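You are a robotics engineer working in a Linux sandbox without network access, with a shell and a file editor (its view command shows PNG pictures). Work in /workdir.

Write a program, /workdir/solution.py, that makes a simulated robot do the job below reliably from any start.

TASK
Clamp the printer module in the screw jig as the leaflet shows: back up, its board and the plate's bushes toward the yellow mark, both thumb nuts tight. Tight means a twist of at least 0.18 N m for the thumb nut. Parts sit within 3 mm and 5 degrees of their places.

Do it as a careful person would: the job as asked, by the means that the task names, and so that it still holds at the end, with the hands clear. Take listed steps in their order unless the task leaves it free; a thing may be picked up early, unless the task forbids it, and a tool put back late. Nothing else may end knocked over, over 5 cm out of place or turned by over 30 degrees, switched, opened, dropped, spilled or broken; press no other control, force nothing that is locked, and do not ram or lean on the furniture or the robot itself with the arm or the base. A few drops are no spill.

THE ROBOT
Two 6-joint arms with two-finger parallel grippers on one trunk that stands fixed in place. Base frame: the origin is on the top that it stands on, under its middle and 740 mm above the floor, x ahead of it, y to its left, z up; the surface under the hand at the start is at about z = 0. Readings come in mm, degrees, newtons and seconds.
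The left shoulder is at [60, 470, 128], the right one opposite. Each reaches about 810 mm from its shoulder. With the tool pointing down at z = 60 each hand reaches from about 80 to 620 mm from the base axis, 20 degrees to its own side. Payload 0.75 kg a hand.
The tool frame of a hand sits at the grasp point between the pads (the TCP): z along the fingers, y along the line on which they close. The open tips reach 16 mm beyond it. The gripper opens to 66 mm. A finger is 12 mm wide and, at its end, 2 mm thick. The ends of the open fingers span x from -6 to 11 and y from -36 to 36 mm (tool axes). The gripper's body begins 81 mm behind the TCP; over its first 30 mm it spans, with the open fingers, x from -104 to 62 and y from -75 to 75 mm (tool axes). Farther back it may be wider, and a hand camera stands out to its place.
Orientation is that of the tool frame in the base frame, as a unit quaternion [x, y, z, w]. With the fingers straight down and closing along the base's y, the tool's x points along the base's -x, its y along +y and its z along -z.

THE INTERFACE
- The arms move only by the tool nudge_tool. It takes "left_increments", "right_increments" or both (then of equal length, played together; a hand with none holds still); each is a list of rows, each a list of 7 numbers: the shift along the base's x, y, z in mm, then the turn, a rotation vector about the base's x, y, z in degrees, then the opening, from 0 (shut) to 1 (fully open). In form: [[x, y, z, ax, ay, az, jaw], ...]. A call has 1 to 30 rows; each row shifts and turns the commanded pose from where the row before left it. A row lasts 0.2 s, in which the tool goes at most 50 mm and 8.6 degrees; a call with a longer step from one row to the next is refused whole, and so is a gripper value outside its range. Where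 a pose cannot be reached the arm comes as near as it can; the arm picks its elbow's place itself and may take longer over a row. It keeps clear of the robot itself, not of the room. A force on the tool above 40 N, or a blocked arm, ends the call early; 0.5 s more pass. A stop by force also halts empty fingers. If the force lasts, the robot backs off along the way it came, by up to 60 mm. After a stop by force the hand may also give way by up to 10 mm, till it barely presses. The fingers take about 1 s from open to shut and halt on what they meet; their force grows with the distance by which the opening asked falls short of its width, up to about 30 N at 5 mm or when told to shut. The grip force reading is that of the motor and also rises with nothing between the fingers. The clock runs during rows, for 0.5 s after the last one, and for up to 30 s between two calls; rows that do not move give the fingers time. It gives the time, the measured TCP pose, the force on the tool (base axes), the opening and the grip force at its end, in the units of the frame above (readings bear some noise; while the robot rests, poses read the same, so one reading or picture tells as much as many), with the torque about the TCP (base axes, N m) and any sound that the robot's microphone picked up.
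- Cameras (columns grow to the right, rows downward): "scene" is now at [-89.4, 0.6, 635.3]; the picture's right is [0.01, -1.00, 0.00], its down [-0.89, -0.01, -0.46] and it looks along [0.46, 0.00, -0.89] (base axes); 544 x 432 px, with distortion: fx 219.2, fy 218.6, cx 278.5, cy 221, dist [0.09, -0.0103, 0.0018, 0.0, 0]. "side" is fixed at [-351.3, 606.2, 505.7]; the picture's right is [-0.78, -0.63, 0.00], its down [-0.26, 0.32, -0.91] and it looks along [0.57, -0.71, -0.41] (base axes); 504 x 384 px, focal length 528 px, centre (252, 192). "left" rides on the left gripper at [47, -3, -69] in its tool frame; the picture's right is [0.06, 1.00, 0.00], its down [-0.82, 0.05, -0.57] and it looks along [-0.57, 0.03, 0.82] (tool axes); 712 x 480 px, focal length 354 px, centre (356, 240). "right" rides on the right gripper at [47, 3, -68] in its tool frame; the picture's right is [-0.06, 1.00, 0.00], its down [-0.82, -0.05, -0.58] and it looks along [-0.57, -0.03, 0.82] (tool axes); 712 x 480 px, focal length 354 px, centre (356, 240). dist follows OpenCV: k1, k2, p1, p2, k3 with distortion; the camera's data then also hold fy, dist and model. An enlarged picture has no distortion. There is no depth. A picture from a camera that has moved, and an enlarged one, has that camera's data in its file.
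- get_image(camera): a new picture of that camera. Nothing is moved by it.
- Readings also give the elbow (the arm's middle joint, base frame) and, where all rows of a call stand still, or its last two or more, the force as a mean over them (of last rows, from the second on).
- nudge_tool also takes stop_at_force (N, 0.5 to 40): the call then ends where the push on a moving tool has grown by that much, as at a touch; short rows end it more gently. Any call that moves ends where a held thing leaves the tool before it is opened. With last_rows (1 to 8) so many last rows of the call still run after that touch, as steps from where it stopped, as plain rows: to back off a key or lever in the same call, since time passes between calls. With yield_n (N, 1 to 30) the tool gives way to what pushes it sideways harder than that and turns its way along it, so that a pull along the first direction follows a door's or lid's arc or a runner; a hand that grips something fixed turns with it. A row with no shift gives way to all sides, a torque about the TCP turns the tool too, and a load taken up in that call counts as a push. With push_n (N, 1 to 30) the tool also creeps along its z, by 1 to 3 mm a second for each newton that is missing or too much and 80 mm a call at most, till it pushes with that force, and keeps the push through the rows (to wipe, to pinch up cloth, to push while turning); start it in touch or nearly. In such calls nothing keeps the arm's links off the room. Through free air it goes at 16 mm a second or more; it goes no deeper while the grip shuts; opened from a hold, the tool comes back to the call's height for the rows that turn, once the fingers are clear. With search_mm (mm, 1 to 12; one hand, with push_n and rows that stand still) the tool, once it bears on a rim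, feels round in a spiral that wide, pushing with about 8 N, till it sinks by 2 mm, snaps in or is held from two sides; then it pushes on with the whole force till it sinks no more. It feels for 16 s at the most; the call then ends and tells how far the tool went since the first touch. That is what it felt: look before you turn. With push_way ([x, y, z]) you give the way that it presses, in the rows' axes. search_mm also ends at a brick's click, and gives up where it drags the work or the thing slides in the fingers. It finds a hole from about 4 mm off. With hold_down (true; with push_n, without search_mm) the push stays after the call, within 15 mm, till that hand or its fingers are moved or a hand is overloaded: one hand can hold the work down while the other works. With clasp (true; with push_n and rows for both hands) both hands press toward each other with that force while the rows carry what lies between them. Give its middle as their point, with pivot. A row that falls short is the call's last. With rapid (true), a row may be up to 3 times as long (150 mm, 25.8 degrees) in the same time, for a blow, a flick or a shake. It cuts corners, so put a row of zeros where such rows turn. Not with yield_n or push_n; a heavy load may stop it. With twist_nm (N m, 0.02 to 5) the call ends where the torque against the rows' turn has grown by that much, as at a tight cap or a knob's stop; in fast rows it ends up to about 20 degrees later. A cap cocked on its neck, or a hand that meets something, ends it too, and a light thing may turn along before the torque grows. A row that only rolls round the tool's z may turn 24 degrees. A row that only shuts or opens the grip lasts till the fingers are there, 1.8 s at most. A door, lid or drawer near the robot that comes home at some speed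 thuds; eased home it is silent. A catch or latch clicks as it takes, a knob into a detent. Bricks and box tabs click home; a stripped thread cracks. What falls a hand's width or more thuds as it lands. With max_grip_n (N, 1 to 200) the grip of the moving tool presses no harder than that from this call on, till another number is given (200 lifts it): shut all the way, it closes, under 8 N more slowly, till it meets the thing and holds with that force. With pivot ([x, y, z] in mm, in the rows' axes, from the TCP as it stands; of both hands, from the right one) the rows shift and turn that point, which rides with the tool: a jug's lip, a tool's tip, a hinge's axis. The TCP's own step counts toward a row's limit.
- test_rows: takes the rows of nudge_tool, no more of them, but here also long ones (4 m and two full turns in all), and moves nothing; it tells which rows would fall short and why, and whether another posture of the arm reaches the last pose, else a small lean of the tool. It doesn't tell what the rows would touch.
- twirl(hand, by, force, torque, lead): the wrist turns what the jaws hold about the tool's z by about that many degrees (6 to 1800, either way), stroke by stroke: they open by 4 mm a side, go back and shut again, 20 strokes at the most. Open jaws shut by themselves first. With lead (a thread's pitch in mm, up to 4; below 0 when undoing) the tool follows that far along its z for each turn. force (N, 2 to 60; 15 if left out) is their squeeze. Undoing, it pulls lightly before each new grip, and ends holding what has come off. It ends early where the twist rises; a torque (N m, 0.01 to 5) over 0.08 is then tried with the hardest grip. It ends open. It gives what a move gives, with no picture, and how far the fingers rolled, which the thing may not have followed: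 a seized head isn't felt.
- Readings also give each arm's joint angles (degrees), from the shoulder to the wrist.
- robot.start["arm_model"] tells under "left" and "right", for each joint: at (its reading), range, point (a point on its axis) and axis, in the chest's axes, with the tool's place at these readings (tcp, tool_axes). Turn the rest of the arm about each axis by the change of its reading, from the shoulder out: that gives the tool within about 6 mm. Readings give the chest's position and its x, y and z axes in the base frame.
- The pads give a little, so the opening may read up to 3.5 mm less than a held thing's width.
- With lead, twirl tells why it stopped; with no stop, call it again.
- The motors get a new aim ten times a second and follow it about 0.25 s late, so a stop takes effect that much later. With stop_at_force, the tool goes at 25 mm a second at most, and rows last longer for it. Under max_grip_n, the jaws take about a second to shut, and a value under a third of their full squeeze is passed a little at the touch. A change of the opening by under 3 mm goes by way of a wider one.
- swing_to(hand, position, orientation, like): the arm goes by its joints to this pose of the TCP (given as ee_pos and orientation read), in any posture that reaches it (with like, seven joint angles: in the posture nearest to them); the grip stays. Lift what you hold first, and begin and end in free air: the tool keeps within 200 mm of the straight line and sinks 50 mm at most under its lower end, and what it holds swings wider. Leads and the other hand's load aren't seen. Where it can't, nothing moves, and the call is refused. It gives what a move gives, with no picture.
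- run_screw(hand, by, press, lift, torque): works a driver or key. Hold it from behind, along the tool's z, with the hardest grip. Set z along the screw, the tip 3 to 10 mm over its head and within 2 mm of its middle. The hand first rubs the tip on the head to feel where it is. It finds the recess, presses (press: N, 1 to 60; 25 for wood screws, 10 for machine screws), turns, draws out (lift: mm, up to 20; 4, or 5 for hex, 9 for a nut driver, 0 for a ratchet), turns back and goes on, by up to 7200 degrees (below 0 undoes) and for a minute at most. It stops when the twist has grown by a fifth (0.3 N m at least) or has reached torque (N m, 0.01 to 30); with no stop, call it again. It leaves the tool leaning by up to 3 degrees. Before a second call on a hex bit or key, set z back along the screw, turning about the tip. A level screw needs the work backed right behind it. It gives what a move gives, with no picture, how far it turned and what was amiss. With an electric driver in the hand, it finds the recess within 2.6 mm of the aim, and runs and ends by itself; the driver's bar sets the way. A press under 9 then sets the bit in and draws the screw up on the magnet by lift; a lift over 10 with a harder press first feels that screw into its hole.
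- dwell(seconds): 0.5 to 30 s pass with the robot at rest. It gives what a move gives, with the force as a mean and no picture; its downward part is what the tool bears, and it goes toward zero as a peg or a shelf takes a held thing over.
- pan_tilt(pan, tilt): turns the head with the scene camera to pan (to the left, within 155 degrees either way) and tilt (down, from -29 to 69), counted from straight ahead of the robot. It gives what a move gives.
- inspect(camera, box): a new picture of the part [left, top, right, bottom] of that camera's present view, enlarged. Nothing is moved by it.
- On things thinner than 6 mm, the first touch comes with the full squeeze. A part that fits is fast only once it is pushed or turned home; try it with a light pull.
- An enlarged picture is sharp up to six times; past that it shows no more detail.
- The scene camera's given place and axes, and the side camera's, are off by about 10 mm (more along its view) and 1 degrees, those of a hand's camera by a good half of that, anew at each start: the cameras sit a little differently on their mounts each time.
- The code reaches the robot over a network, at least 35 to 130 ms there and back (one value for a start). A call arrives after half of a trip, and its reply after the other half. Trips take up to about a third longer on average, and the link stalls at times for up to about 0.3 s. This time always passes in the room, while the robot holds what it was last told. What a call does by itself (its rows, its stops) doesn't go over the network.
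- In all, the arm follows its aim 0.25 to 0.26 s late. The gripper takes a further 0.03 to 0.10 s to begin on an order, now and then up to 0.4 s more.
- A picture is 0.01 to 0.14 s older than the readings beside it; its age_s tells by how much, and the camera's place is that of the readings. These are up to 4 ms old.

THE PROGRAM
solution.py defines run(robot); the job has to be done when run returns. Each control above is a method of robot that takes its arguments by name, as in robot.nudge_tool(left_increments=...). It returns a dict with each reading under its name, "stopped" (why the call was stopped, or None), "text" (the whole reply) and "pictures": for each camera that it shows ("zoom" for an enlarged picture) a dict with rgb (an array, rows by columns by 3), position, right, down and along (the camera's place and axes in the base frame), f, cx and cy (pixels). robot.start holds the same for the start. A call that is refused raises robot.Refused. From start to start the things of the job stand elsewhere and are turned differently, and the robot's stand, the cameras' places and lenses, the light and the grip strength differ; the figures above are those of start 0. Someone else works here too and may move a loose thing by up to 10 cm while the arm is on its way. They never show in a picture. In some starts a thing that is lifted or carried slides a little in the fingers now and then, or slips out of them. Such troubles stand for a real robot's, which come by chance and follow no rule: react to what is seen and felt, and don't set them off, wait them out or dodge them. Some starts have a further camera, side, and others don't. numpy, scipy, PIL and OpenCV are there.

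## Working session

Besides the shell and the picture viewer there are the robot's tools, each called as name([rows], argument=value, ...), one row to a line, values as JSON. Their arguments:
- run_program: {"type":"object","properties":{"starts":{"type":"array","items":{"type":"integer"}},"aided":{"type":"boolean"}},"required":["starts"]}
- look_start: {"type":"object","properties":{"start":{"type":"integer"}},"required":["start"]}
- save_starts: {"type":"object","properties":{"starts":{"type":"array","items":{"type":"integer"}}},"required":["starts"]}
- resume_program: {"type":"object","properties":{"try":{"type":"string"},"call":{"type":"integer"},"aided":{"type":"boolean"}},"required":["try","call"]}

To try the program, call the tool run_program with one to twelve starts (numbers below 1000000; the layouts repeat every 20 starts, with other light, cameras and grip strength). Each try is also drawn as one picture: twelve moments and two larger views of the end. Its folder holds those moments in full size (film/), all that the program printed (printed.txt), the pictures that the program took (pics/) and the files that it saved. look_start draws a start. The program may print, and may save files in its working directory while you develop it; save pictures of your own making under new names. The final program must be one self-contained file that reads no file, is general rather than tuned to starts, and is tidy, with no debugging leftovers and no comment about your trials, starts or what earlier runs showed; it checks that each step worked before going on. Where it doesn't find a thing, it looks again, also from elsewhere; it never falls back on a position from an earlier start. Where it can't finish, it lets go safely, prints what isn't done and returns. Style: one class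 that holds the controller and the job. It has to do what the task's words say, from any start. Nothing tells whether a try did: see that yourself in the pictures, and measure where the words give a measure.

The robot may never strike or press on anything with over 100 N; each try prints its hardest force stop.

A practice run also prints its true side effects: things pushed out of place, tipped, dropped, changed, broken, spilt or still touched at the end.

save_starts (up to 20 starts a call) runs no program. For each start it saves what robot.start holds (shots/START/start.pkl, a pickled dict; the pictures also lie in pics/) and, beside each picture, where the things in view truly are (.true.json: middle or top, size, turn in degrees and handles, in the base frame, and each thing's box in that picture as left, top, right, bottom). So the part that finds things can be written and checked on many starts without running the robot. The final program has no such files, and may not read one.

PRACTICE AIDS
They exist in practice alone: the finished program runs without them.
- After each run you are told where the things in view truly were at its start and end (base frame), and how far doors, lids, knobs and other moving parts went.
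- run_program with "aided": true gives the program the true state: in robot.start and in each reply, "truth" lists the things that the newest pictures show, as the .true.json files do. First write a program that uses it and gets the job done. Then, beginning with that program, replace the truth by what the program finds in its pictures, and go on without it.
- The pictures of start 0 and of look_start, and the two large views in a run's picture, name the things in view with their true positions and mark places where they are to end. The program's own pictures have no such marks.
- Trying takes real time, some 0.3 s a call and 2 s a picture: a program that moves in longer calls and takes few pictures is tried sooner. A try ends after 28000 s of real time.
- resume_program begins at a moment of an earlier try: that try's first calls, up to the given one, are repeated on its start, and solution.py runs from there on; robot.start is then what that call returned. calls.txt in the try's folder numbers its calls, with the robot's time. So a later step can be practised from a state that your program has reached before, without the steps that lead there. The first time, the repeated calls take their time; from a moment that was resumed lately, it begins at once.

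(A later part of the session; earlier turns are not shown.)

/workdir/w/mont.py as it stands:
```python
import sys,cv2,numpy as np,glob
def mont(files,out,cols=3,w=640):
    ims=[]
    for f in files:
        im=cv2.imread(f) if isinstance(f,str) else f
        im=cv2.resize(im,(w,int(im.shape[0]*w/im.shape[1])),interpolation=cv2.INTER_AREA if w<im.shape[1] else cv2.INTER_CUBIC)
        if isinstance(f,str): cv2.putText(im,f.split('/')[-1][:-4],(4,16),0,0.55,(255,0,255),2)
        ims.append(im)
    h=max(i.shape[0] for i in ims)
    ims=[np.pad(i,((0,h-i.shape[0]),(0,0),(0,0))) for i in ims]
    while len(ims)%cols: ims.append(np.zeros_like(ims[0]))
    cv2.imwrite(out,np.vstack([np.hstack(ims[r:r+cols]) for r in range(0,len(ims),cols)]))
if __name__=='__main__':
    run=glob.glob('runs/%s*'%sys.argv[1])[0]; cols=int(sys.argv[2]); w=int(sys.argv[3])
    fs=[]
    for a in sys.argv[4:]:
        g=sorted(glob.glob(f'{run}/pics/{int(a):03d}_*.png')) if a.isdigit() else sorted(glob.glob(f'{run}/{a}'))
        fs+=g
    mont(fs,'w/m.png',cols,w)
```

```bash
cd /workdir && sed -n 1,380p src/c_job.py
```

```text
# ---------------------------------------------------------------- the controller and the job

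HANDS = ("left", "right")
NUTS = ("nut 1", "nut 2")
LOOSE = ("nest", "module", "plate") + NUTS
FRAMES = HANDS + ("head", "left camera", "right camera", "scene camera", "jig", "leaflet") + LOOSE
SLOT = {name: slice(6 * n, 6 * n + 6) for n, name in enumerate(FRAMES)}
PARK = {"left": pose((340, 370, 236)) @ DOWN, "right": pose((340, -370, 236)) @ DOWN}
TRAVEL = 112.0      # height of the TCP that clears the jig with a thing in hand
STROKE = 150.0      # how far the hand rolls to either side when it turns a nut, in degrees
TIGHT = 0.22        # the twist that a nut has to bear, in N m
PITCH = 1.0         # of the studs' thread
RELAY = 4.0         # the cost of a move above which the part is first put down elsewhere
ON_TABLE = spread((12, 12, 0.2), (0.1, 0.1, 6))

# By how many degrees friction and sag keep each joint's aim off it after it has turned down, and up.
LAGS = np.array([[-0.12, -0.47, -0.85, -0.17, -0.25, -0.15], [0.12, -0.12, 0.1, 0.17, 0.25, 0.15]])
SHOULDER_LAG = 0.0042       # more degrees for each mm of reach, when it lifts


def kind_of(name):
    return KINDS[name.split()[0]]


class Job:
    """Keeps one estimate of where the hands, the cameras and the things are, and does the job with it.

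    Each frame hangs on a parent by a pose; a hand's unknowns are the errors of its joint readings.
    Every picture corrects them all, by their joint covariance."""

    def __init__(self, robot):
        self.robot, self.reply = robot, robot.start
        self.parent, self.within, self.done, self.tight = {}, {}, {}, set()
        self.doubt = np.zeros((6 * len(FRAMES), 6 * len(FRAMES)))
        self.arms = {hand: self.new_arm(hand) for hand in HANDS}
        self.overview = self.masks = self.move = None
        self.put("head", None, np.eye(4), spread(0, 0))
        self.put("scene camera", "head", np.eye(4), spread(10, 1))
        for hand, arm in self.arms.items():
            self.put(hand + " camera", hand, arm.mount, spread((3.5, 3.5, 7), 0.4))
            self.loosen(hand, np.diag(np.radians([2.5] * 6) ** 2))

    def new_arm(self, hand):
        start = self.robot.start
        model, chest = start["arm_model"][hand], np.array(start["chest position"])
        axes, tool = np.array(model["axis"])[JOINTS], pose(model["tcp"] + chest)
        tool[:3, :3] = Rotation.from_matrix(np.transpose(model["tool_axes"])).as_matrix()
        lens = prepare(start["pictures"][hand])
        arm = SimpleNamespace(points=np.array(model["point"])[JOINTS] + chest, tool=tool,
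                              axes=axes / np.linalg.norm(axes, axis=1)[:, None], rest=np.radians(model["at"])[JOINTS],
                              limits=np.radians(model["range"])[JOINTS], offsets=np.zeros(6), habit=np.zeros((2, 6)),
                              opening=66.0, width=start[hand + "_grip_width"], lens=lens, aim_known=False,
                              mount=inv(self.reading(hand)) @ lens.given)
        arm.angles = arm.aim = solve(arm, self.reading(hand), arm.rest)
        arm.sense = np.sign(chain(arm, arm.angles)[1][5, 5])
        return arm

    # ------------------------------------------------------------ the estimate

    def locate(self, name):
        """A frame's pose in the base frame, and how it moves with the unknowns."""
        slope = np.zeros((6, len(self.doubt)))
        if name is None:
            return np.eye(4), slope
        if name in HANDS:
            arm = self.arms[name]
            at, slope[:, SLOT[name]] = chain(arm, arm.angles + arm.offsets)
            return at, slope
        at, slope = self.locate(self.parent[name])
        slope = adjoint(inv(self.within[name])) @ slope
        slope[:, SLOT[name]] += np.eye(6)
        return at @ self.within[name], slope

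    def between(self, frame, name):
        """The pose of name in frame, and how it moves with the unknowns."""
        (first, first_slope), (second, second_slope) = self.locate(frame), self.locate(name)
        at = inv(first) @ second
        return at, second_slope - adjoint(inv(at)) @ first_slope

    def where(self, name, frame=None):
        return self.between(frame, name)[0]

    def loosen(self, name, doubt):
        self.doubt[SLOT[name], SLOT[name]] += doubt

    def put(self, name, parent, at, doubt):
        """Forgets what was known of a frame and sets it anew."""
        self.parent[name], self.within[name] = parent, at
        self.doubt[SLOT[name]] = self.doubt[:, SLOT[name]] = 0
        self.loosen(name, doubt)

    def forget(self, name):
        self.parent.pop(name, None)
        self.within.pop(name, None)

    def hang(self, name, parent, doubt):
        """From now on a thing moves with this parent; the change may have shifted it by the doubt."""
        change = np.eye(len(self.doubt))
        at, change[SLOT[name]] = self.between(parent, name)
        self.parent[name], self.within[name] = parent, at
        self.doubt = change @ self.doubt @ change.T
        self.loosen(name, doubt)

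    def expect(self, frame, name):
        """Where name should be seen in frame, the doubt about that, and the gain for what is seen."""
        at, slope = self.between(frame, name)
        doubt = slope @ self.doubt @ slope.T + spread(0.15, 0.12)
        return at, doubt, self.doubt @ slope.T @ np.linalg.inv(doubt), slope

    def learn(self, frame, name, seen):
        """Takes in a fit of name in frame."""
        guess, doubt, gain, slope = self.expect(frame, name)
        shift = slope @ gain @ np.linalg.solve(np.linalg.inv(doubt) + seen.info, seen.pull)
        for _ in range(3):
            at, _, step_gain, _ = self.expect(frame, name)
            step = step_gain @ twist(inv(at) @ guess @ pose(shift[:3], shift[3:]))
            for hand, arm in self.arms.items():
                arm.offsets = arm.offsets + step[SLOT[hand]]
            for other in self.within:
                self.within[other] = self.within[other] @ pose(step[SLOT[other]][:3], step[SLOT[other]][3:])
        _, doubt, gain, _ = self.expect(frame, name)
        self.doubt -= gain @ (doubt - np.linalg.inv(np.linalg.inv(doubt) + seen.info)) @ gain.T
        self.doubt = (self.doubt + self.doubt.T) / 2

    # ------------------------------------------------------------ seeing

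    def model(self, name):
        if name in HANDS:
            return fingers(self.arms[name].width)
        return LEAFLET if name == "leaflet" else kind_of(name).model

    def picture(self, camera, part=None):
        """A new view from a camera, or of a part of its picture, enlarged."""
        if part is None:
            view = prepare(self.robot.get_image(camera=camera)["pictures"][camera])
        else:
            view = prepare(self.robot.inspect(camera=camera, box=[int(edge) for edge in part])["pictures"]["zoom"])
        view.camera = camera + " camera"
        if camera == "scene":
            self.within["head"] = view.given
        return view

    def examine(self, view, name):
        """The fit of a thing in a view, near where it is expected."""
        guess, doubt = self.expect(view.camera, name)[:2]
        doubt = doubt + spread(0.6, 0.5)
        near = [other for other in HANDS + ("jig",) + LOOSE if other != name and (
            view.camera == other + " camera"
            or other in self.within and np.linalg.norm(self.where(other, name)[:3, 3]) < 200)]
        model, others = self.model(name), [(self.model(other), self.where(other, view.camera)) for other in near]
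        seen = fit(view, model, guess, doubt, others, reach=6, start=rough(view, model, guess, doubt, others))
        miss = twist(inv(guess) @ seen.at)
        seen.surprise = np.sqrt(miss @ np.linalg.solve(doubt, miss))
        seen.good = seen.support > 0.55 and seen.count >= 16 and seen.surprise < 7
        return seen

    def sight(self, view, name):
        """Whether the view shows a thing about where it is expected; if so, the estimate takes it in."""
        seen = self.examine(view, name)
        if seen.good:
            self.learn(view.camera, name, seen)
        return seen.good

    def close_view(self, point):
        """An enlarged view from the head of what is round a point."""
        x, y = project(self.overview, apply(self.where(None, "scene camera"), point))
        half = np.array([1.26, 1]) * 125 * self.overview.f / np.linalg.norm(point - self.where("head")[:3, 3])
        x, y = np.clip((x, y), half, self.overview.size - half)
        return self.picture("scene", (x - half[0], y - half[1], x + half[0], y + half[1]))

    def find(self, name):
        """Finds a thing on the table among the patches of its colour in the overview."""
        kind, best = kind_of(name), None
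        twins = [self.where(other)[:2, 3] for other in self.within if name in NUTS and other in NUTS]
        for x, y, turn, _ in patches(self.masks, kind.colour, kind.size):
            if best is not None and best[0] > 0.7 or any(np.hypot(*(twin - (x, y))) < 24 for twin in twins):
                continue
            view = self.close_view(np.array([x, y, 10]))
            for extra in kind.turns:
                guess = level(x, y, 0, turn + extra) @ pose((0, -7.5 * (name == "plate"), 0))
                self.put(name, None, guess, ON_TABLE)
                seen = self.examine(view, name)
                spot = (self.where(view.camera) @ seen.at)[:2, 3]
                if seen.good and (best is None or seen.support > best[0]) and all(
                        np.hypot(*(twin - spot)) > 20 for twin in twins):
                    best = seen.support, guess, seen
        if best is None:
            self.forget(name)
            return False
        self.put(name, None, best[1], ON_TABLE)
        self.learn("scene camera", name, best[2])
        return True

    def survey(self, names):
        """With the hands out of the way, finds these things with the head camera, from other angles if need be."""
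        for hand in HANDS:
            self.park(hand)
        for name in names:
            self.forget(name)
        for pan, tilt in ((0, 60), (25, 55), (-25, 55), (0, 69)):
            self.call("pan_tilt", pan=pan, tilt=tilt)
            self.overview = self.picture("scene")
            self.masks = colour_masks(self.overview, self.where("scene camera"))
            for x, y, turn, _ in patches(self.masks, "pale", (20, 400), front=True)[:1]:
                self.put("leaflet", None, level(x, y, 0, turn), spread(0, 0))
            names = [name for name in names if not self.find(name)]
            if not names:
                break

    def calibrate(self, hand):
        """Learns from the look of the fingers how the hand's camera really sits."""
        for opening in (20, 66):
            self.grip(hand, opening)
            self.sight(self.picture(hand), hand)

    # ------------------------------------------------------------ moving

    def reading(self, hand):
        at = pose(self.reply[hand + "_ee_pos"])
        at[:3, :3] = Rotation.from_quat(self.reply[hand + "_orientation"]).as_matrix()
        return at

    def call(self, control, **arguments):
        """Works a control and takes in the readings; the farther an arm has gone, the less its errors are known."""
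        self.reply = getattr(self.robot, control)(**arguments)
        for hand, arm in self.arms.items():
            moved = twist(inv(chain(arm, arm.angles)[0]) @ self.reading(hand))
            drift = 0.15 ** 2 * np.linalg.norm(moved[:3]) / 100 + 0.1 ** 2 * np.linalg.norm(moved[3:])
            self.loosen(hand, np.eye(6) * np.radians(1) ** 2 * drift)
            read = np.radians(self.reply[hand + "_joint angles"])[JOINTS]
            angles = solve(arm, self.reading(hand), read)
            arm.angles, arm.width = read if angles is None else angles, self.reply[hand + "_grip_width"]
        return self.reply

    def posture(self, hand, target, bend=27):
        """The joint readings with which the tool truly is at the target, or None if that is out of easy reach."""
        arm = self.arms[hand]
        angles = solve(arm, target, arm.rest)
        if angles is None:
            return None
        angles = angles - arm.offsets
        within = np.all(np.abs(angles - arm.limits.mean(1)) < np.ptp(arm.limits, axis=1) / 2 - np.radians(5))
        return angles if within and angles[2] > np.radians(bend) and abs(angles[3]) < 1.3 else None

    def lags(self, hand, angles):
        """How far each joint's aim is off it after it has turned down, and after it has turned up."""
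        arm, lags = self.arms[hand], LAGS.copy()
        wrist = apply(chain(arm, angles)[0] @ inv(arm.tool), arm.points[4])
        lags[0, 1] -= SHOULDER_LAG * np.hypot(*(wrist - arm.points[1])[:2])
        return np.radians(lags) + arm.habit

    def nudge(self, hand, rows, aim, **options):
        """Plays rows that lead the arm's aim to these joint angles. Whether nothing stopped them."""
        arm = self.arms[hand]
        for first in range(0, len(rows), 30):
            part = [[*row, arm.opening / 66] for row in rows[first:first + 30]]
            reply = self.call("nudge_tool", **{hand + "_increments": part}, **options)
            arm.aim_known &= not reply["stopped"] and "out of reach" not in reply["text"]
            if reply["stopped"]:
                arm.aim = arm.angles
                return False
        arm.aim = aim
        return True

    def drive(self, hand, aims):
        """Leads the arm's aim through these joint angles, a row each or as many as it takes."""
        arm, rows = self.arms[hand], []
        poses = [chain(arm, angles)[0] for angles in [arm.aim] + aims]
        for a, b in zip(poses, poses[1:]):
            row = np.r_[b[:3, 3] - a[:3, 3], np.degrees(a[:3, :3] @ twist(inv(a) @ b)[3:])]
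            parts = int(max(np.linalg.norm(row[:3]) / 48, np.linalg.norm(row[3:]) / 8.4)) + 1
            rows += [row / parts] * parts
        if not self.nudge(hand, rows, aims[-1]):
            raise RuntimeError(f"the {hand} arm was stopped")

    def follow(self, hand, path, free=True):
        """Leads the joints along a path, each aimed ahead by its lag; moves in free air refine the lags."""
        arm, aims, each = self.arms[hand], [], np.arange(6)
        last, lag, way, run = arm.angles, arm.aim - arm.angles, np.zeros(6, int), np.zeros(6)
        for angles in path:
            moves, up = np.abs(angles - last) > np.radians(0.06), (angles > last).astype(int)
            run = np.where(moves, run * (up == way) + np.abs(angles - last), run)
            way, last = np.where(moves, up, way), np.where(moves, angles, last)
            lag = np.where(run > 0, self.lags(hand, angles)[way, each], lag)
            aims.append(angles + lag)
        self.drive(hand, aims + aims[-1:])
        if free and arm.aim_known:
            short = np.clip(path[-1] - arm.angles, -0.006, 0.006)
            arm.habit[way, each] += 0.4 * short * np.minimum(1, run / np.radians(0.5))

    def step(self, hand, target, speed=35, free=True):
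        """One straight move toward a true pose. Gives what is left to go."""
        arm, want = self.arms[hand], self.posture(hand, target, bend=16)
        if want is None:
            raise RuntimeError(f"the {hand} hand cannot reach where it has to go")
        if not arm.aim_known and self.where(hand)[2, 3] > TRAVEL - 12:
            self.swing(hand, chain(arm, arm.angles + self.lags(hand, arm.angles).mean(0))[0])
        start, miss, path = arm.angles, want - arm.angles, []
        ends = [chain(arm, angles)[0][:3, 3] for angles in (start, want)]
        rows = int(1.5 * max(np.linalg.norm(ends[1] - ends[0]) / speed, np.degrees(np.abs(miss).max()) / 7)) + 2
        for share in (1 - np.cos(np.linspace(0, np.pi, rows + 1)[1:])) / 2:
            at = chain(arm, start + share * miss)[0]
            at[:3, 3] = ends[0] + share * (ends[1] - ends[0])
            angles = solve(arm, at, start + share * miss)
            path.append(start + share * miss if angles is None else angles)
        self.follow(hand, path, free)
        return self.left_to(hand, target)

    def left_to(self, hand, target):
        """The shift and the turn, in the base's axes, from the finger tips to where the target puts them."""
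        at = self.where(hand)
        return np.r_[apply(target, TIP) - apply(at, TIP), np.degrees(at[:3, :3] @ twist(inv(at) @ target)[3:])]

    def go(self, hand, target, within=1.0, tries=4, speed=35):
        """Moves straight to a true pose, again and again until the hand is within so many mm of it."""
        for n in range(tries + 1):
            miss = np.linalg.norm(self.left_to(hand, target) * (1, 1, 0.4, 0.6, 0.6, 0.8))
            if miss < within or n == tries:
                break
            self.step(hand, target, speed)
        if miss > within + 5 and tries > 1:
            self.arms[hand].aim_known = False
            raise RuntimeError(f"the {hand} hand does not get where it has to go")

    def rise(self, hand):
        """Draws the hand straight up, slowly at first, to a height that clears everything."""
        for up, speed in ((20, 8), (TRAVEL, 35)):
            at = self.where(hand)
            if at[2, 3] < TRAVEL - 5:
                self.step(hand, self.feasible(hand, raised(at, min(up, TRAVEL - at[2, 3]))), speed)

    def travel(self, hand, target, within=3.0):
        """Goes to a true pose by way of a height that clears the things on the table."""
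        if np.linalg.norm(self.left_to(hand, target)[[0, 1, 5]]) > 25:
            self.rise(hand)
            if target[2, 3] < TRAVEL - 5:
                self.go(hand, self.feasible(hand, raised(target, TRAVEL - target[2, 3])), 6, 2)
        self.go(hand, target, within)

    def park(self, hand):
        if np.linalg.norm(self.left_to(hand, PARK[hand])[:3]) > 60:
            self.travel(hand, PARK[hand], 10)

    def swing(self, hand, at):
        """Swings the arm to a pose as read, which also makes its aim known."""
        arm = self.arms[hand]
        self.call("swing_to", hand=hand, position=at[:3, 3].tolist(), like=self.reply[hand + "_joint angles"],
                  orientation=Rotation.from_matrix(at[:3, :3]).as_quat().tolist())
        arm.aim_known = not self.reply["stopped"]
        arm.aim = solve(arm, at, arm.angles) if arm.aim_known else arm.angles

    def feasible(self, hand, target):
        """The target, leaning toward the shoulder as far as is needed to reach it."""
        toward = self.arms[hand].points[1] - target[:3, 3]
        axis = np.cross((0, 0, 1), toward) / np.hypot(*toward[:2])
        for lean in np.radians(np.arange(0, 41, 4)):
            at = pose(target[:3, 3]) @ pose(turn=axis * lean) @ pose(-target[:3, 3]) @ target
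            if self.posture(hand, at) is not None:
                return at
        return target

    def grip(self, hand, opening):
        arm = self.arms[hand]
        arm.opening = float(np.clip(opening, 0, 66))
        self.drive(hand, [arm.aim] * 2)

    def jog(self, hand, turn):
        """Turns single joints a little while friction holds the others; one that has stuck is pulled on harder."""
        arm = self.arms[hand]
        (down, up), lag = self.lags(hand, arm.angles), arm.aim - arm.angles
        lag = np.where(turn > 0, np.maximum(lag, up), np.where(turn < 0, np.minimum(lag, down), (down + up) / 2))
        self.drive(hand, [arm.angles + lag + share * turn for share in (0.3, 0.7, 1, 1)])

    def wound(self, hand):
        """How far the hand's aim is rolled about its z, in degrees."""
        return self.arms[hand].sense * np.degrees(self.arms[hand].aim[5])

    def roll(self, hand, to, pace, **options):
```

```bash
cd /workdir && sed -n 380,760p src/c_job.py
```

```text
    def roll(self, hand, to, pace, **options):
        """Rolls the hand about its z, by so many degrees a row, till it is wound so far. Whether it got there."""
        arm, by = self.arms[hand], to - self.wound(hand)
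        rows = int(abs(by) / pace) + 1
        row = np.r_[0, 0, 0, chain(arm, arm.aim)[0][:3, 2] * by / rows]
        return self.nudge(hand, [row] * rows, np.r_[arm.aim[:5], arm.sense * np.radians(to)], **options)

    def ease(self, hand):
        """Takes the strain off the joints, which their friction then holds where they are."""
        arm = self.arms[hand]
        self.drive(hand, [arm.angles + self.lags(hand, arm.angles).mean(0)] * 2)

    # ------------------------------------------------------------ planning

    def clearance(self, target, opening, without):
        """How far the hand at this pose stays from everything but this thing."""
        points = apply(target, hand_points(opening))
        gaps = [gap_to(self.model(name), apply(inv(self.where(name)), points)) for name in ("jig", "leaflet") + LOOSE
                if name in self.within and name != without]
        return min(gaps + [gap_to(ROBOT, points), points[:, 2].min() + 3])

    def strain(self, hand, target, opening, without):
        """A cost for working at this pose: it grows with a straight elbow, a wound-up wrist and things nearby."""
        low = self.posture(hand, target)
        high = None if low is None else self.posture(hand, raised(target, 28), 20)
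        if high is None:
            return np.inf
        tight = max(0, 8 - self.clearance(target, opening, without))
        return max(0, 55 - np.degrees(high[2])) / 10 + (low[5] / 2.4) ** 4 + tight ** 2 / 20

    def plan(self, name, at, frame, places, options):
        """The cheapest move that takes a thing from this pose to one of the places in the frame."""
        kind, base, known = kind_of(name), self.where(frame), {}
        best = SimpleNamespace(cost=np.inf)
        for hand in HANDS:
            for grasp, cost in options:
                if cost < best.cost:
                    cost += self.strain(hand, at @ grasp, kind.opening, name)
                for place in places if cost < best.cost else ():
                    key = hand, tuple((place @ grasp).round(3).flat)
                    if key not in known:
                        known[key] = self.strain(hand, base @ place @ grasp, kind.width + 6, name)
                        known[key] *= 1.5 if frame else 1
                    if cost + known[key] < best.cost:
                        best = SimpleNamespace(cost=cost + known[key], hand=hand, name=name, grasp=grasp, frame=frame,
                                               place=place)
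        return best

    def spots(self, name):
        """Poses for a thing on free mat, where both hands reach best."""
        mat = cv2.medianBlur(self.masks["mat"].astype(np.uint8), 5)
        free = cv2.distanceTransform(mat, cv2.DIST_L2, 5) * GRID > np.hypot(*kind_of(name).size) / 2 + 18
        reach = np.max([np.linalg.norm(TABLE - arm.points[1, :2], axis=2) for arm in self.arms.values()], 0)
        reach[~free | (np.linalg.norm(TABLE, axis=2) < 125)] = np.inf
        found = []
        while len(found) < 3 and np.isfinite(reach.min()):
            found.append(TABLE[np.unravel_index(reach.argmin(), reach.shape)])
            reach[np.linalg.norm(TABLE - found[-1], axis=2) < 50] = np.inf
        return [level(*spot, 0, turn) for spot in found for turn in range(0, 360, 45)]

    def next_move(self):
        """The move that brings the next part to the jig, or first to where a hand can take it there."""
        left = [name for name in LOOSE if name not in self.done]
        kind = kind_of(left[0])
        if left[0] in NUTS:
            studs = [[stud @ level(0, 0, 0, turn) for turn in range(0, 360, 30)] for stud in kind.places
                     if all(stud[0, 3] != place[0, 3] for place in self.done.values())]
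            choices = [list(zip(order, studs)) for order in (left, left[::-1])[:len(left)]]
        else:
            choices = [[(left[0], kind.places)]]
        if not all(name in self.within for name, _ in choices[0]):
            raise RuntimeError(f"the {left[0].split()[0]} is nowhere to be seen")
        plans = [[(self.plan(name, self.where(name), "jig", places, kind.grasps), name, places)
                  for name, places in choice] for choice in choices]
        direct, name, places = min(min(plans, key=lambda plan: sum(min(move.cost, 2 * RELAY) for move, _, _ in plan)),
                                   key=lambda entry: entry[0].cost)
        if direct.cost < RELAY:
            return direct
        self.survey(left)
        spots = self.spots(name)
        onward = [self.plan(name, spot, "jig", places, kind.grasps).cost for spot in spots]
        spots = [spot for spot, cost in zip(spots, onward) if cost < min(min(onward) + 1, direct.cost - RELAY / 2)]
        relay = self.plan(name, self.where(name), None, spots, kind.grasps + kind.lifts)
        if min(relay.cost, direct.cost) > 4 * RELAY:
            raise RuntimeError(f"no hand can take the {name} to the jig")
        return relay if relay.cost + RELAY / 2 < direct.cost else direct

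    # ------------------------------------------------------------ handling

    def pick(self, move):
        """Takes a thing from where it lies, looking at it on the way down."""
        hand, name = move.hand, move.name
        self.park(HANDS[hand == "left"])
        self.arms[hand].opening, self.move = kind_of(name).opening, move
        for height, back in ((130, 35), (65, 20), (30, 0)):
            target = self.where(name) @ move.grasp
            self.travel(hand, self.feasible(hand, raised(target, height, back * target[:2, 0])), 1.5 + height / 25)
            if not self.sight(self.picture(hand), name):
                raise RuntimeError(f"the {name} is not where it was")
        target = self.where(name) @ move.grasp
        self.go(hand, raised(target, 22), 1.5, 3, 15)
        self.go(hand, target, 1.5, 3, 10)
        self.ease(hand)
        move.origin = self.where(name)
        self.hang(name, hand, spread(1.2, 1.5))
        self.grip(hand, 0)
        self.go(hand, raised(self.where(hand), 25), 3, 1, 12)
        self.check_hold(move, self.picture(hand))

    def holds(self, move):
        """Whether the fingers have shut on something as wide as the thing."""
        arm = self.arms[move.hand]
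        return arm.opening == 0 and abs(arm.width - kind_of(move.name).width) < 7

    def check_hold(self, move, view):
        """Makes sure that the thing is still in the hand; the estimate follows it if it has slid."""
        if self.holds(move):
            for doubt in (spread(0.3, 0.4), spread(4, 6)):
                self.loosen(move.name, doubt)
                if self.sight(view, move.name):
                    return
        raise RuntimeError(f"the {move.name} is not in the hand")

    def look_down(self, move):
        """A look at the held thing and the jig."""
        view = self.picture(move.hand)
        self.check_hold(move, view)
        self.sight(view, "jig")
        if "plate" in self.done:
            self.sight(view, "plate")

    def over(self, move, up=0.0, across=(0, 0)):
        """The tool's pose that brings the held thing above its place."""
        return raised(self.where(move.frame) @ move.place @ self.where(move.hand, move.name), up, across)

    def height(self, move):
        return self.where(move.name, move.frame)[2, 3] - move.place[2, 3]

    def lookouts(self, move, up):
        """Two shifts from above a thing's place from which the camera sees most of the jig past the held thing."""
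        hand, rated = move.hand, []
        mount = self.where(hand + " camera", hand)
        others = [(self.model(hand), inv(mount)), (self.model(move.name), self.where(move.name, hand + " camera"))]
        for across in [(reach * np.cos(a), reach * np.sin(a)) for reach in (40, 80) for a in np.arange(8) * np.pi / 4]:
            at = self.over(move, up, across)
            if self.posture(hand, at) is not None and self.clearance(at, 66, move.name) > 8:
                fixed = [(self.model(other), inv(at @ mount) @ self.where(other)) for other in self.done]
                line = outline(self.arms[hand].lens, JIG, inv(at @ mount) @ self.where("jig"), others + fixed, step=12)
                extent = np.linalg.det(np.cov(line.points[:, :2].T)) ** 0.25 if len(line.points) > 8 else 0
                rated.append((len(line.points) * extent / (1 + np.hypot(*across) / 200), across))
        rated = [across for _, across in sorted(rated, reverse=True)]
        return [a for a in rated if np.hypot(*np.subtract(a, rated[0])) > 60][:1] + rated[:1]

    def approach(self, move):
        """Brings the held thing over its place in the jig, by way of looks from around it."""
        up = max(STUD_TOP + 16 - move.place[2, 3], 26)
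        for n, across in enumerate(self.lookouts(move, up) + [(0, 0)]):
            (self.go if n else self.travel)(move.hand, self.feasible(move.hand, self.over(move, up, across)), 4)
            self.look_down(move)

    def trim(self, move, up, shift):
        """Turns the wrist's joints till the shoulder alone will bring the held thing to this height over its place."""
        for _ in range(8):
            at, slope = self.between(move.frame, move.name)
            miss = twist(inv(at) @ raised(move.place, up, shift)) * (1, 1, 1, 1, 1, move.name not in NUTS)
            turn = np.linalg.solve(slope[[0, 1, 2, 5], SLOT[move.hand]][:, [1, 3, 4, 5]], miss[[0, 1, 2, 5]])[1:]
            turn *= np.abs(turn) > np.radians((0.11, 0.1, 0.25))
            self.note("    trim", miss * DEG, np.degrees(turn))
            if not turn.any():
                break
            self.jog(move.hand, np.r_[0, 0, 0, turn])

    def dip(self, move, by):
        """Lowers the held thing a little by the shoulder alone, or lifts it."""
        self.jog(move.hand, np.eye(6)[1] * by / -self.locate(move.name)[1][2, SLOT[move.hand]][1])

    def lower(self, move, up, push=1.0):
        """Lowers the held thing to this height. Whether it got there before the shoulder's aim led by push degrees."""
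        arm = self.arms[move.hand]
        for _ in range(14):
            gap = self.height(move) - up
            strain = (arm.aim - arm.angles - self.lags(move.hand, arm.angles)[1])[1]
            self.note("    lower", self.off(move), np.degrees(strain), self.reply[move.hand + "_contact_force"])
            if gap < 0.5 or strain > np.radians(push):
                break
            self.dip(move, min(gap + 0.5, 4))
        return gap < 0.5

    def seat(self, move):
        """Lowers the held thing straight till it bears on its place."""
        height = self.height(move)
        for up in np.linspace(height, 2, int(height / 8) + 2)[1:] if height > 4 else ():
            if self.step(move.hand, self.over(move, up), 8, free=False)[2] < -5:
                break
        self.lower(move, -5)

    def slide_in(self, move):
        """Lowers the held thing past the rim and on to its place. Whether it got there."""
        if not self.lower(move, kind_of(move.name).entry - 3.5):
            return False
        self.seat(move)
        return self.height(move) < 3

    def catch_thread(self, move):
        """Sets the held nut on its stud and turns it. Whether it then holds against a light pull."""
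        self.lower(move, kind_of(move.name).entry - 3.5, push=0.3)
        self.note("  bearing", self.off(move))
        self.roll(move.hand, STROKE, 12, twist_nm=TIGHT)
        height = self.height(move)
        self.dip(move, -7)
        self.note("  pulled", self.off(move), self.reply[move.hand + "_contact_force"])
        return self.holds(move) and self.height(move) < height + 2.5

    def insert(self, move):
        """Leads the held thing into its place; where it meets a rim, lifts it, looks again and tries beside."""
        entry = kind_of(move.name).entry
        for shift in [(0, 0)] * 3 + [(0.8 * np.cos(a), 0.8 * np.sin(a)) for a in np.arange(6) * 2.4]:
            self.go(move.hand, self.over(move, entry + 5), 1.6, 3, 15)
            self.look_down(move)
            self.trim(move, entry, shift)
            if (self.catch_thread if move.name in NUTS else self.slide_in)(move):
                return
            self.note("blocked", self.off(move))
            self.ease(move.hand)
        raise RuntimeError(f"the {move.name} does not go into its place")

    def stroke(self, move):
        """Takes a nut on its stud afresh and turns it on. Whether it has come tight."""
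        hand, name = move.hand, move.name
        self.grip(hand, 41)
        self.roll(hand, -STROKE, 20)
        for up in (0,) if self.arms[hand].aim_known else (TRAVEL - move.place[2, 3] - 20, 22, 0):
            view = self.picture(hand)
            if not [self.sight(view, other) for other in ("jig", "plate", name)][-1]:
                self.note("  nut unseen")
            at = self.where(hand, "jig")
            turn = np.degrees(np.arctan2(-at[1, 0], -at[0, 0]))
            target = level(*move.place[:2, 3], move.place[2, 3] + max(self.height(move), 0) + 20 + up, turn) @ DOWN
            self.note("  regrip", self.off(move), self.left_to(hand, self.where("jig") @ target))
            self.go(hand, self.feasible(hand, self.where("jig") @ target), 2 + up / 5, 3, 10)
        self.ease(hand)
        self.grip(hand, 0)
        if not self.holds(move):
            del self.done[name]
            raise RuntimeError(f"the {name} is not on its stud")
        start = self.wound(hand)
        stopped = not self.roll(hand, STROKE, 12, twist_nm=TIGHT)
        self.within[name] = raised(self.within[name], PITCH * (start - self.wound(hand)) / 360)
        self.loosen(name, spread((0, 0, 0.3), 0))
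        tight = stopped and self.height(move) < 2 and self.bears_twist(move)
        self.ease(hand)
        return tight

    def bears_twist(self, move):
        """Whether the held nut stands up to a slow further turn."""
        for _ in range(4):
            self.roll(move.hand, self.wound(move.hand) + 5, 3)
            torque = self.reading(move.hand)[:3, 2] @ self.reply[move.hand + "_torque"]
            self.note("  twist", torque, self.height(move))
            if -torque > TIGHT:
                return True
        return False

    def tighten(self, move):
        """Runs a nut that is on its thread down, stroke by stroke, till it is tight."""
        for _ in range(12):
            if self.stroke(move):
                self.tight.add(move.name)
                break
        self.grip(move.hand, kind_of(move.name).opening)
        self.rise(move.hand)
        if move.name not in self.tight:
            raise RuntimeError(f"the {move.name} does not come tight")

    def off(self, move):
        return twist(inv(move.place) @ self.where(move.name, move.frame)) * (1, 1, 1, 57.3, 57.3, 57.3)

    def release(self, move):
        """Eases off, opens and draws the hand up."""
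        self.ease(move.hand)
        self.hang(move.name, move.frame, spread(0.7, 0.7))
        self.grip(move.hand, kind_of(move.name).opening)
        self.rise(move.hand)

    def set_down(self, move):
        """Puts the held thing on the table."""
        self.travel(move.hand, self.feasible(move.hand, self.over(move, 25)))
        self.seat(move)
        self.release(move)
        at = self.where(move.name)
        self.put(move.name, None, level(*at[:2, 3], 0, np.degrees(np.arctan2(at[1, 0], at[0, 0]))), ON_TABLE)

    def install(self, move):
        """Puts the held part in its place in the jig."""
        hand, name = move.hand, move.name
        self.approach(move)
        self.insert(move)
        self.release(move)
        view = self.picture(hand)
        self.sight(view, "jig")
        self.loosen(name, spread(2, 2))
        self.sight(view, name)
        self.note("placed", name, self.off(move))
        self.done[name] = move.place

    def screw_on(self, move):
        """Starts the held nut on its stud, with the wrist wound back, and tightens it."""
        arm = self.arms[move.hand]
        wound = arm.sense * np.degrees(solve(arm, self.over(move), arm.rest)[5])
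        move.place = move.place @ level(0, 0, 0, wound + 100)
        self.approach(move)
        self.insert(move)
        self.ease(move.hand)
        height = kind_of(move.name).entry - 1.7
        self.put(move.name, "jig", raised(move.place, height), spread((0.2, 0.2, 0.5), 0.3))
        self.done[move.name] = move.place
        self.tighten(move)

    # ------------------------------------------------------------ the job

    def let_go(self):
        """After a setback: puts a held thing back where it was taken, and frees the hand."""
        move = self.move
        if move is None:
            return
        if self.parent.get(move.name) == move.hand and self.holds(move):
            self.rise(move.hand)
            move.frame, move.place = None, move.origin
            self.set_down(move)
        else:
            self.ease(move.hand)
            self.grip(move.hand, kind_of(move.name).opening)
            self.rise(move.hand)

    def advance(self):
        """Does the next step of the job."""
        if any(name in self.done and name not in self.tight for name in NUTS):
            at = self.where("jig") @ self.move.place
            self.travel(self.move.hand, self.feasible(self.move.hand, raised(at, TRAVEL - at[2, 3]) @ self.move.grasp), 6)
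            self.tighten(self.move)
            return
        self.checkpoint("")
        move = self.next_move()
        self.pick(move)
        (self.set_down if move.frame is None else self.screw_on if move.name in NUTS else self.install)(move)

    def work(self):
        for hand in HANDS:
            self.swing(hand, PARK[hand])
        self.survey(("jig",) + LOOSE)
        for hand in HANDS:
            self.calibrate(hand)
        upset = False
        for _ in range(16):
            if len(self.tight) == len(NUTS):
                break
            try:
                if upset:
                    self.let_go()
                    self.survey([name for name in LOOSE if name not in self.done])
                self.advance()
                upset = False
            except (RuntimeError, self.robot.Refused) as trouble:
                self.note("TROUBLE", trouble)
                if "nowhere" in str(trouble) and upset:
                    break
                upset = True
        for hand in HANDS:
            self.park(hand)


def run(robot):
    Job(robot).work()
```

```bash
cd /workdir && cat src/z_dev.py && cat w/ov.py && cat w/mkstate.py && ls w runs
```

```text
# ================================================================ development only
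import pickle, time, traceback
np.set_printoptions(precision=2, suppress=True, linewidth=200)
DEG = np.array([1, 1, 1, 57.3, 57.3, 57.3])


class Dev(Job):
    def __init__(self, robot):
        self.log, self.fits, self.npic, self.ncall, self.truth = [], [], 0, 0, robot.start.get("truth")
        super().__init__(robot)

    def note(self, *a):
        print("[%d|%.0f]" % (self.ncall, self.reply["t"]), *[round(float(x), 2) if isinstance(x, (float, np.floating)) else x for x in a], flush=True)

    def call(self, control, **k):
        self.ncall += 1
        r = super().call(control, **k)
        self.log.append(dict(n=self.ncall, name=control, k=k, r={a: b for a, b in r.items() if a != "pictures"}))
        if r["stopped"]:
            self.note("STOPPED", r["stopped"])
        extra = [l for l in r["text"].split("\n") if not l.startswith(("left_", "right_", "left joints", "right joints", "chest", "head", "t:", "stop"))]
        if extra:
            self.note(control, extra)
        return r

    def picture(self, camera, part=None):
        self.ncall += 1
        get = self.robot.get_image if part is None else self.robot.inspect
        def spy(**k):
            r = get(**k)
            self.truth = r.get("truth", self.truth)
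            return r
        robot, self.robot = self.robot, SimpleNamespace(get_image=spy, inspect=spy)
        try:
            v = super().picture(camera, part)
        finally:
            self.robot = robot
        v.truth = self.truth
        v.n = self.ncall
        cv2.imwrite("v%03d.jpg" % v.n, v.rgb[..., ::-1].round().astype(np.uint8), [1, 97])
        return v

    def examine(self, view, name):
        guess, doubt = self.expect(view.camera, name)[:2]
        s = super().examine(view, name)
        self.fits.append(dict(n=view.n, name=name, camera=view.camera, f=view.f, centre=view.centre, given=view.given, guess=guess, doubt=doubt, seen=s,
                              frames={o: self.where(o, view.camera) for o in list(self.within) + list(HANDS) + [None]}, parent=dict(self.parent),
                              widths={h: a.width for h, a in self.arms.items()}))
        self.fits[-1]["truth"] = view.truth
        if view.camera != "scene camera" or s.support > 0.5:
            self.note("  see", name, view.camera[0], "sup", s.support, "n", s.count, "sur", s.surprise, twist(inv(guess) @ s.at) * DEG, "" if s.good else "BAD")
        return s

    def step(self, hand, target, speed=35, free=True):
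        before = self.left_to(hand, target)
        left = super().step(hand, target, speed, free)
        if VERBOSE:
            a = self.arms[hand]
            self.note("    step", hand[0], "%.1f" % np.linalg.norm(before[:3]), "left", left, "lag", np.degrees(a.aim - a.angles), "F", self.reply[hand + "_contact_force"])
        return left

    def nudge(self, hand, rows, aim, **k):
        a = self.arms[hand]; q0, aim0 = a.angles, a.aim
        ok = super().nudge(hand, rows, aim, **k)
        self.log[-1].update(hand=hand, q0=q0, aim0=aim0, q=a.angles, aim=a.aim, habit=a.habit.copy(), opts=k)
        return ok

    def swing(self, hand, at):
        before = self.reading(hand)
        super().swing(hand, at)
        self.note("swing", hand, twist(inv(before) @ self.reading(hand)) * DEG)

    def true(self, what=""):
        return [(t["name"].split()[-1], t["centre"], t["yaw"], t["tilt"]) for t in self.truth or () if t["name"].split()[-1] in what.split()]

    def checkpoint(self, tag):
        state = {k: v for k, v in self.__dict__.items() if k not in ("robot", "log", "fits", "reply", "masks", "overview")}
        pickle.dump(state, open("state_%d.pkl" % self.ncall, "wb"))
        self.note("checkpoint", tag)

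    def look_down(self, move):
        super().look_down(move)
        self.note("  true", self.true(move.name.split()[0]), "est", self.where(move.name)[:3, 3], "off", self.off(move))

    def grip(self, hand, opening):
        super().grip(hand, opening)
        self.note("grip", hand, opening, "->", self.arms[hand].width, self.reply[hand + "_finger_force"])

    def next_move(self):
        t = time.time()
        m = super().next_move()
        self.note("PLAN", m.name, self.where(m.name)[:3, 3], m.hand, "cost", m.cost, "grasp", m.grasp[:3, 3], m.grasp[:3, 0], "to", m.frame, m.place[:3, 3], "%.1fs" % (time.time() - t))
        return m

    def finish(self):
        for h, a in self.arms.items():
            self.note(h, "offsets", np.degrees(a.offsets), "mount", twist(inv(a.mount) @ self.within[h + " camera"]) * DEG)
        pickle.dump(dict(log=self.log, fits=self.fits), open("log.pkl", "wb"))


VERBOSE = True


def run(robot):
    job = Dev(robot)
    try:
        job.work()
    except Exception:
        traceback.print_exc()
        print(traceback.format_exc())
    job.finish()
"""usage: ov.py RUN cols width n:name ...   (refit=1 to refit with the present code)"""
import sys,pickle,glob,os; sys.path.insert(0,'.'); sys.path.insert(0,'w')
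import solution as S, numpy as np, cv2
from types import SimpleNamespace as N
from mont import mont
def load(run):
    d=glob.glob(f'/workdir/runs/{run}*')[0]; L=pickle.load(open(d+'/log.pkl','rb')); L['dir']=d; return L
def view(L,f):
    rgb=cv2.imread('%s/v%03d.jpg'%(L['dir'],f['n']))[...,::-1].astype(np.float32)
    return N(rgb=rgb,tints=S.tint(rgb),f=f['f'],centre=f['centre'],size=np.array(rgb.shape[1::-1]),given=f['given'])
def model(f,name): return S.fingers(f['widths'][name]) if name in S.HANDS else S.KINDS[name.split()[0]].model
def others(f):
    fr=f['frames']; return [(model(f,o),fr[o]) for o in S.HANDS+('jig',)+S.LOOSE if o!=f['name'] and o in fr and (f['camera']==o+' camera' or o not in S.HANDS and np.linalg.norm(fr[o][:3,3]-fr[f['name']][:3,3])<200)]
def draw(v,r,crop=True,txt=''):
    k=3; im=cv2.resize(np.ascontiguousarray(v.rgb[...,::-1]).astype(np.uint8),None,fx=k,fy=k,interpolation=cv2.INTER_CUBIC)
    if hasattr(r,'line'):
        px=S.project(v,S.apply(r.at,r.line.points))
        for p,ok in zip(px,r.found&(np.abs(r.miss)<1.5)): cv2.circle(im,tuple(np.round(((p+0.5)*k-0.5)*16).astype(int).tolist()),30,(0,255,0) if ok else (255,0,255),-1,cv2.LINE_AA,4)
        if crop:
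            c=(px.max(0)+px.min(0))/2*k; h=max(np.ptp(px[:,0])*0.75,np.ptp(px[:,1]))*k*0.6+30; h=min(h,240*k)
            im=cv2.getRectSubPix(im,(int(h*2.66),int(h*2)),tuple(np.clip(c,(h*1.33,h),np.array(im.shape[1::-1])-(h*1.33,h))))
    im=cv2.resize(im,(800,int(800*im.shape[0]/im.shape[1])),interpolation=cv2.INTER_AREA); cv2.putText(im,txt,(5,22),0,0.8,(255,0,255),2)
    return im
if __name__=='__main__':
    L=load(sys.argv[1]); ims=[]
    for a in sys.argv[4:]:
        n,name=a.split(':'); f=max([f for f in L['fits'] if f['n']==int(n) and f['name'].startswith(name)],key=lambda f:f['seen'].support); v=view(L,f); r=f['seen']
        if os.environ.get('refit'):
            m=model(f,f['name']); r=S.fit(v,m,f['guess'],f['doubt'],others(f),reach=6,start=S.rough(v,m,f['guess'],f['doubt'],others(f)))
        ims.append(draw(v,r,txt='%s %.2f'%(a,r.support)))
    mont(ims,'w/m.png',int(sys.argv[2]),int(sys.argv[3]))
"""usage: mkstate.py RUN CALL -> writes src/state.py with the small state embedded (development only)"""
import pickle, sys, base64, zlib, numpy as np
s = pickle.load(open(f"runs/{sys.argv[1]}/state_{sys.argv[2]}.pkl", "rb"))
for a in s["arms"].values():
    a.lens.rgb = a.lens.tints = None
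s["overview"].rgb = s["overview"].tints = None
s["masks"] = {"mat": s["masks"]["mat"].astype(np.uint8)}
b = base64.b64encode(zlib.compress(pickle.dumps(s))).decode()
open("src/state.py", "w").write(f'''

def restored(robot):
    import base64, zlib
    job = Dev.__new__(Dev)
    job.__dict__.update(pickle.loads(zlib.decompress(base64.b64decode("{b}"))))
    job.robot, job.reply, job.log, job.fits = robot, robot.start, [], []
    return job
''')
print(len(b))
runs:
002_start0
003_start0
004_start0
005_start0
006_start0
007_start0
007_start10
007_start7
008_start0
009_start0
010_start0
011_start0
012_start0
012_start2
012_start3
013_start0
013_start1
013_start2
013_start3
013_start4
013_start5

w:
C.pkl
M0.pkl
a.png
a1.py
a2.py
a3.py
a4.py
a5.py
a6.pkl
a6.py
a7.py
a8.py
a9.py
b.png
b1.py
b2.py
b3.py
b4.py
c1.py
c2.py
c3.py
c4.py
c5.py
cal.py
d1.py
e1.py
e2.py
e3.py
e4.py
extra.py
kin.py
lg.py
m.png
m1.png
mkstate.py
models.py
mont.py
ov.py
plot.py
txt.py
vis.py
xbase.py
```

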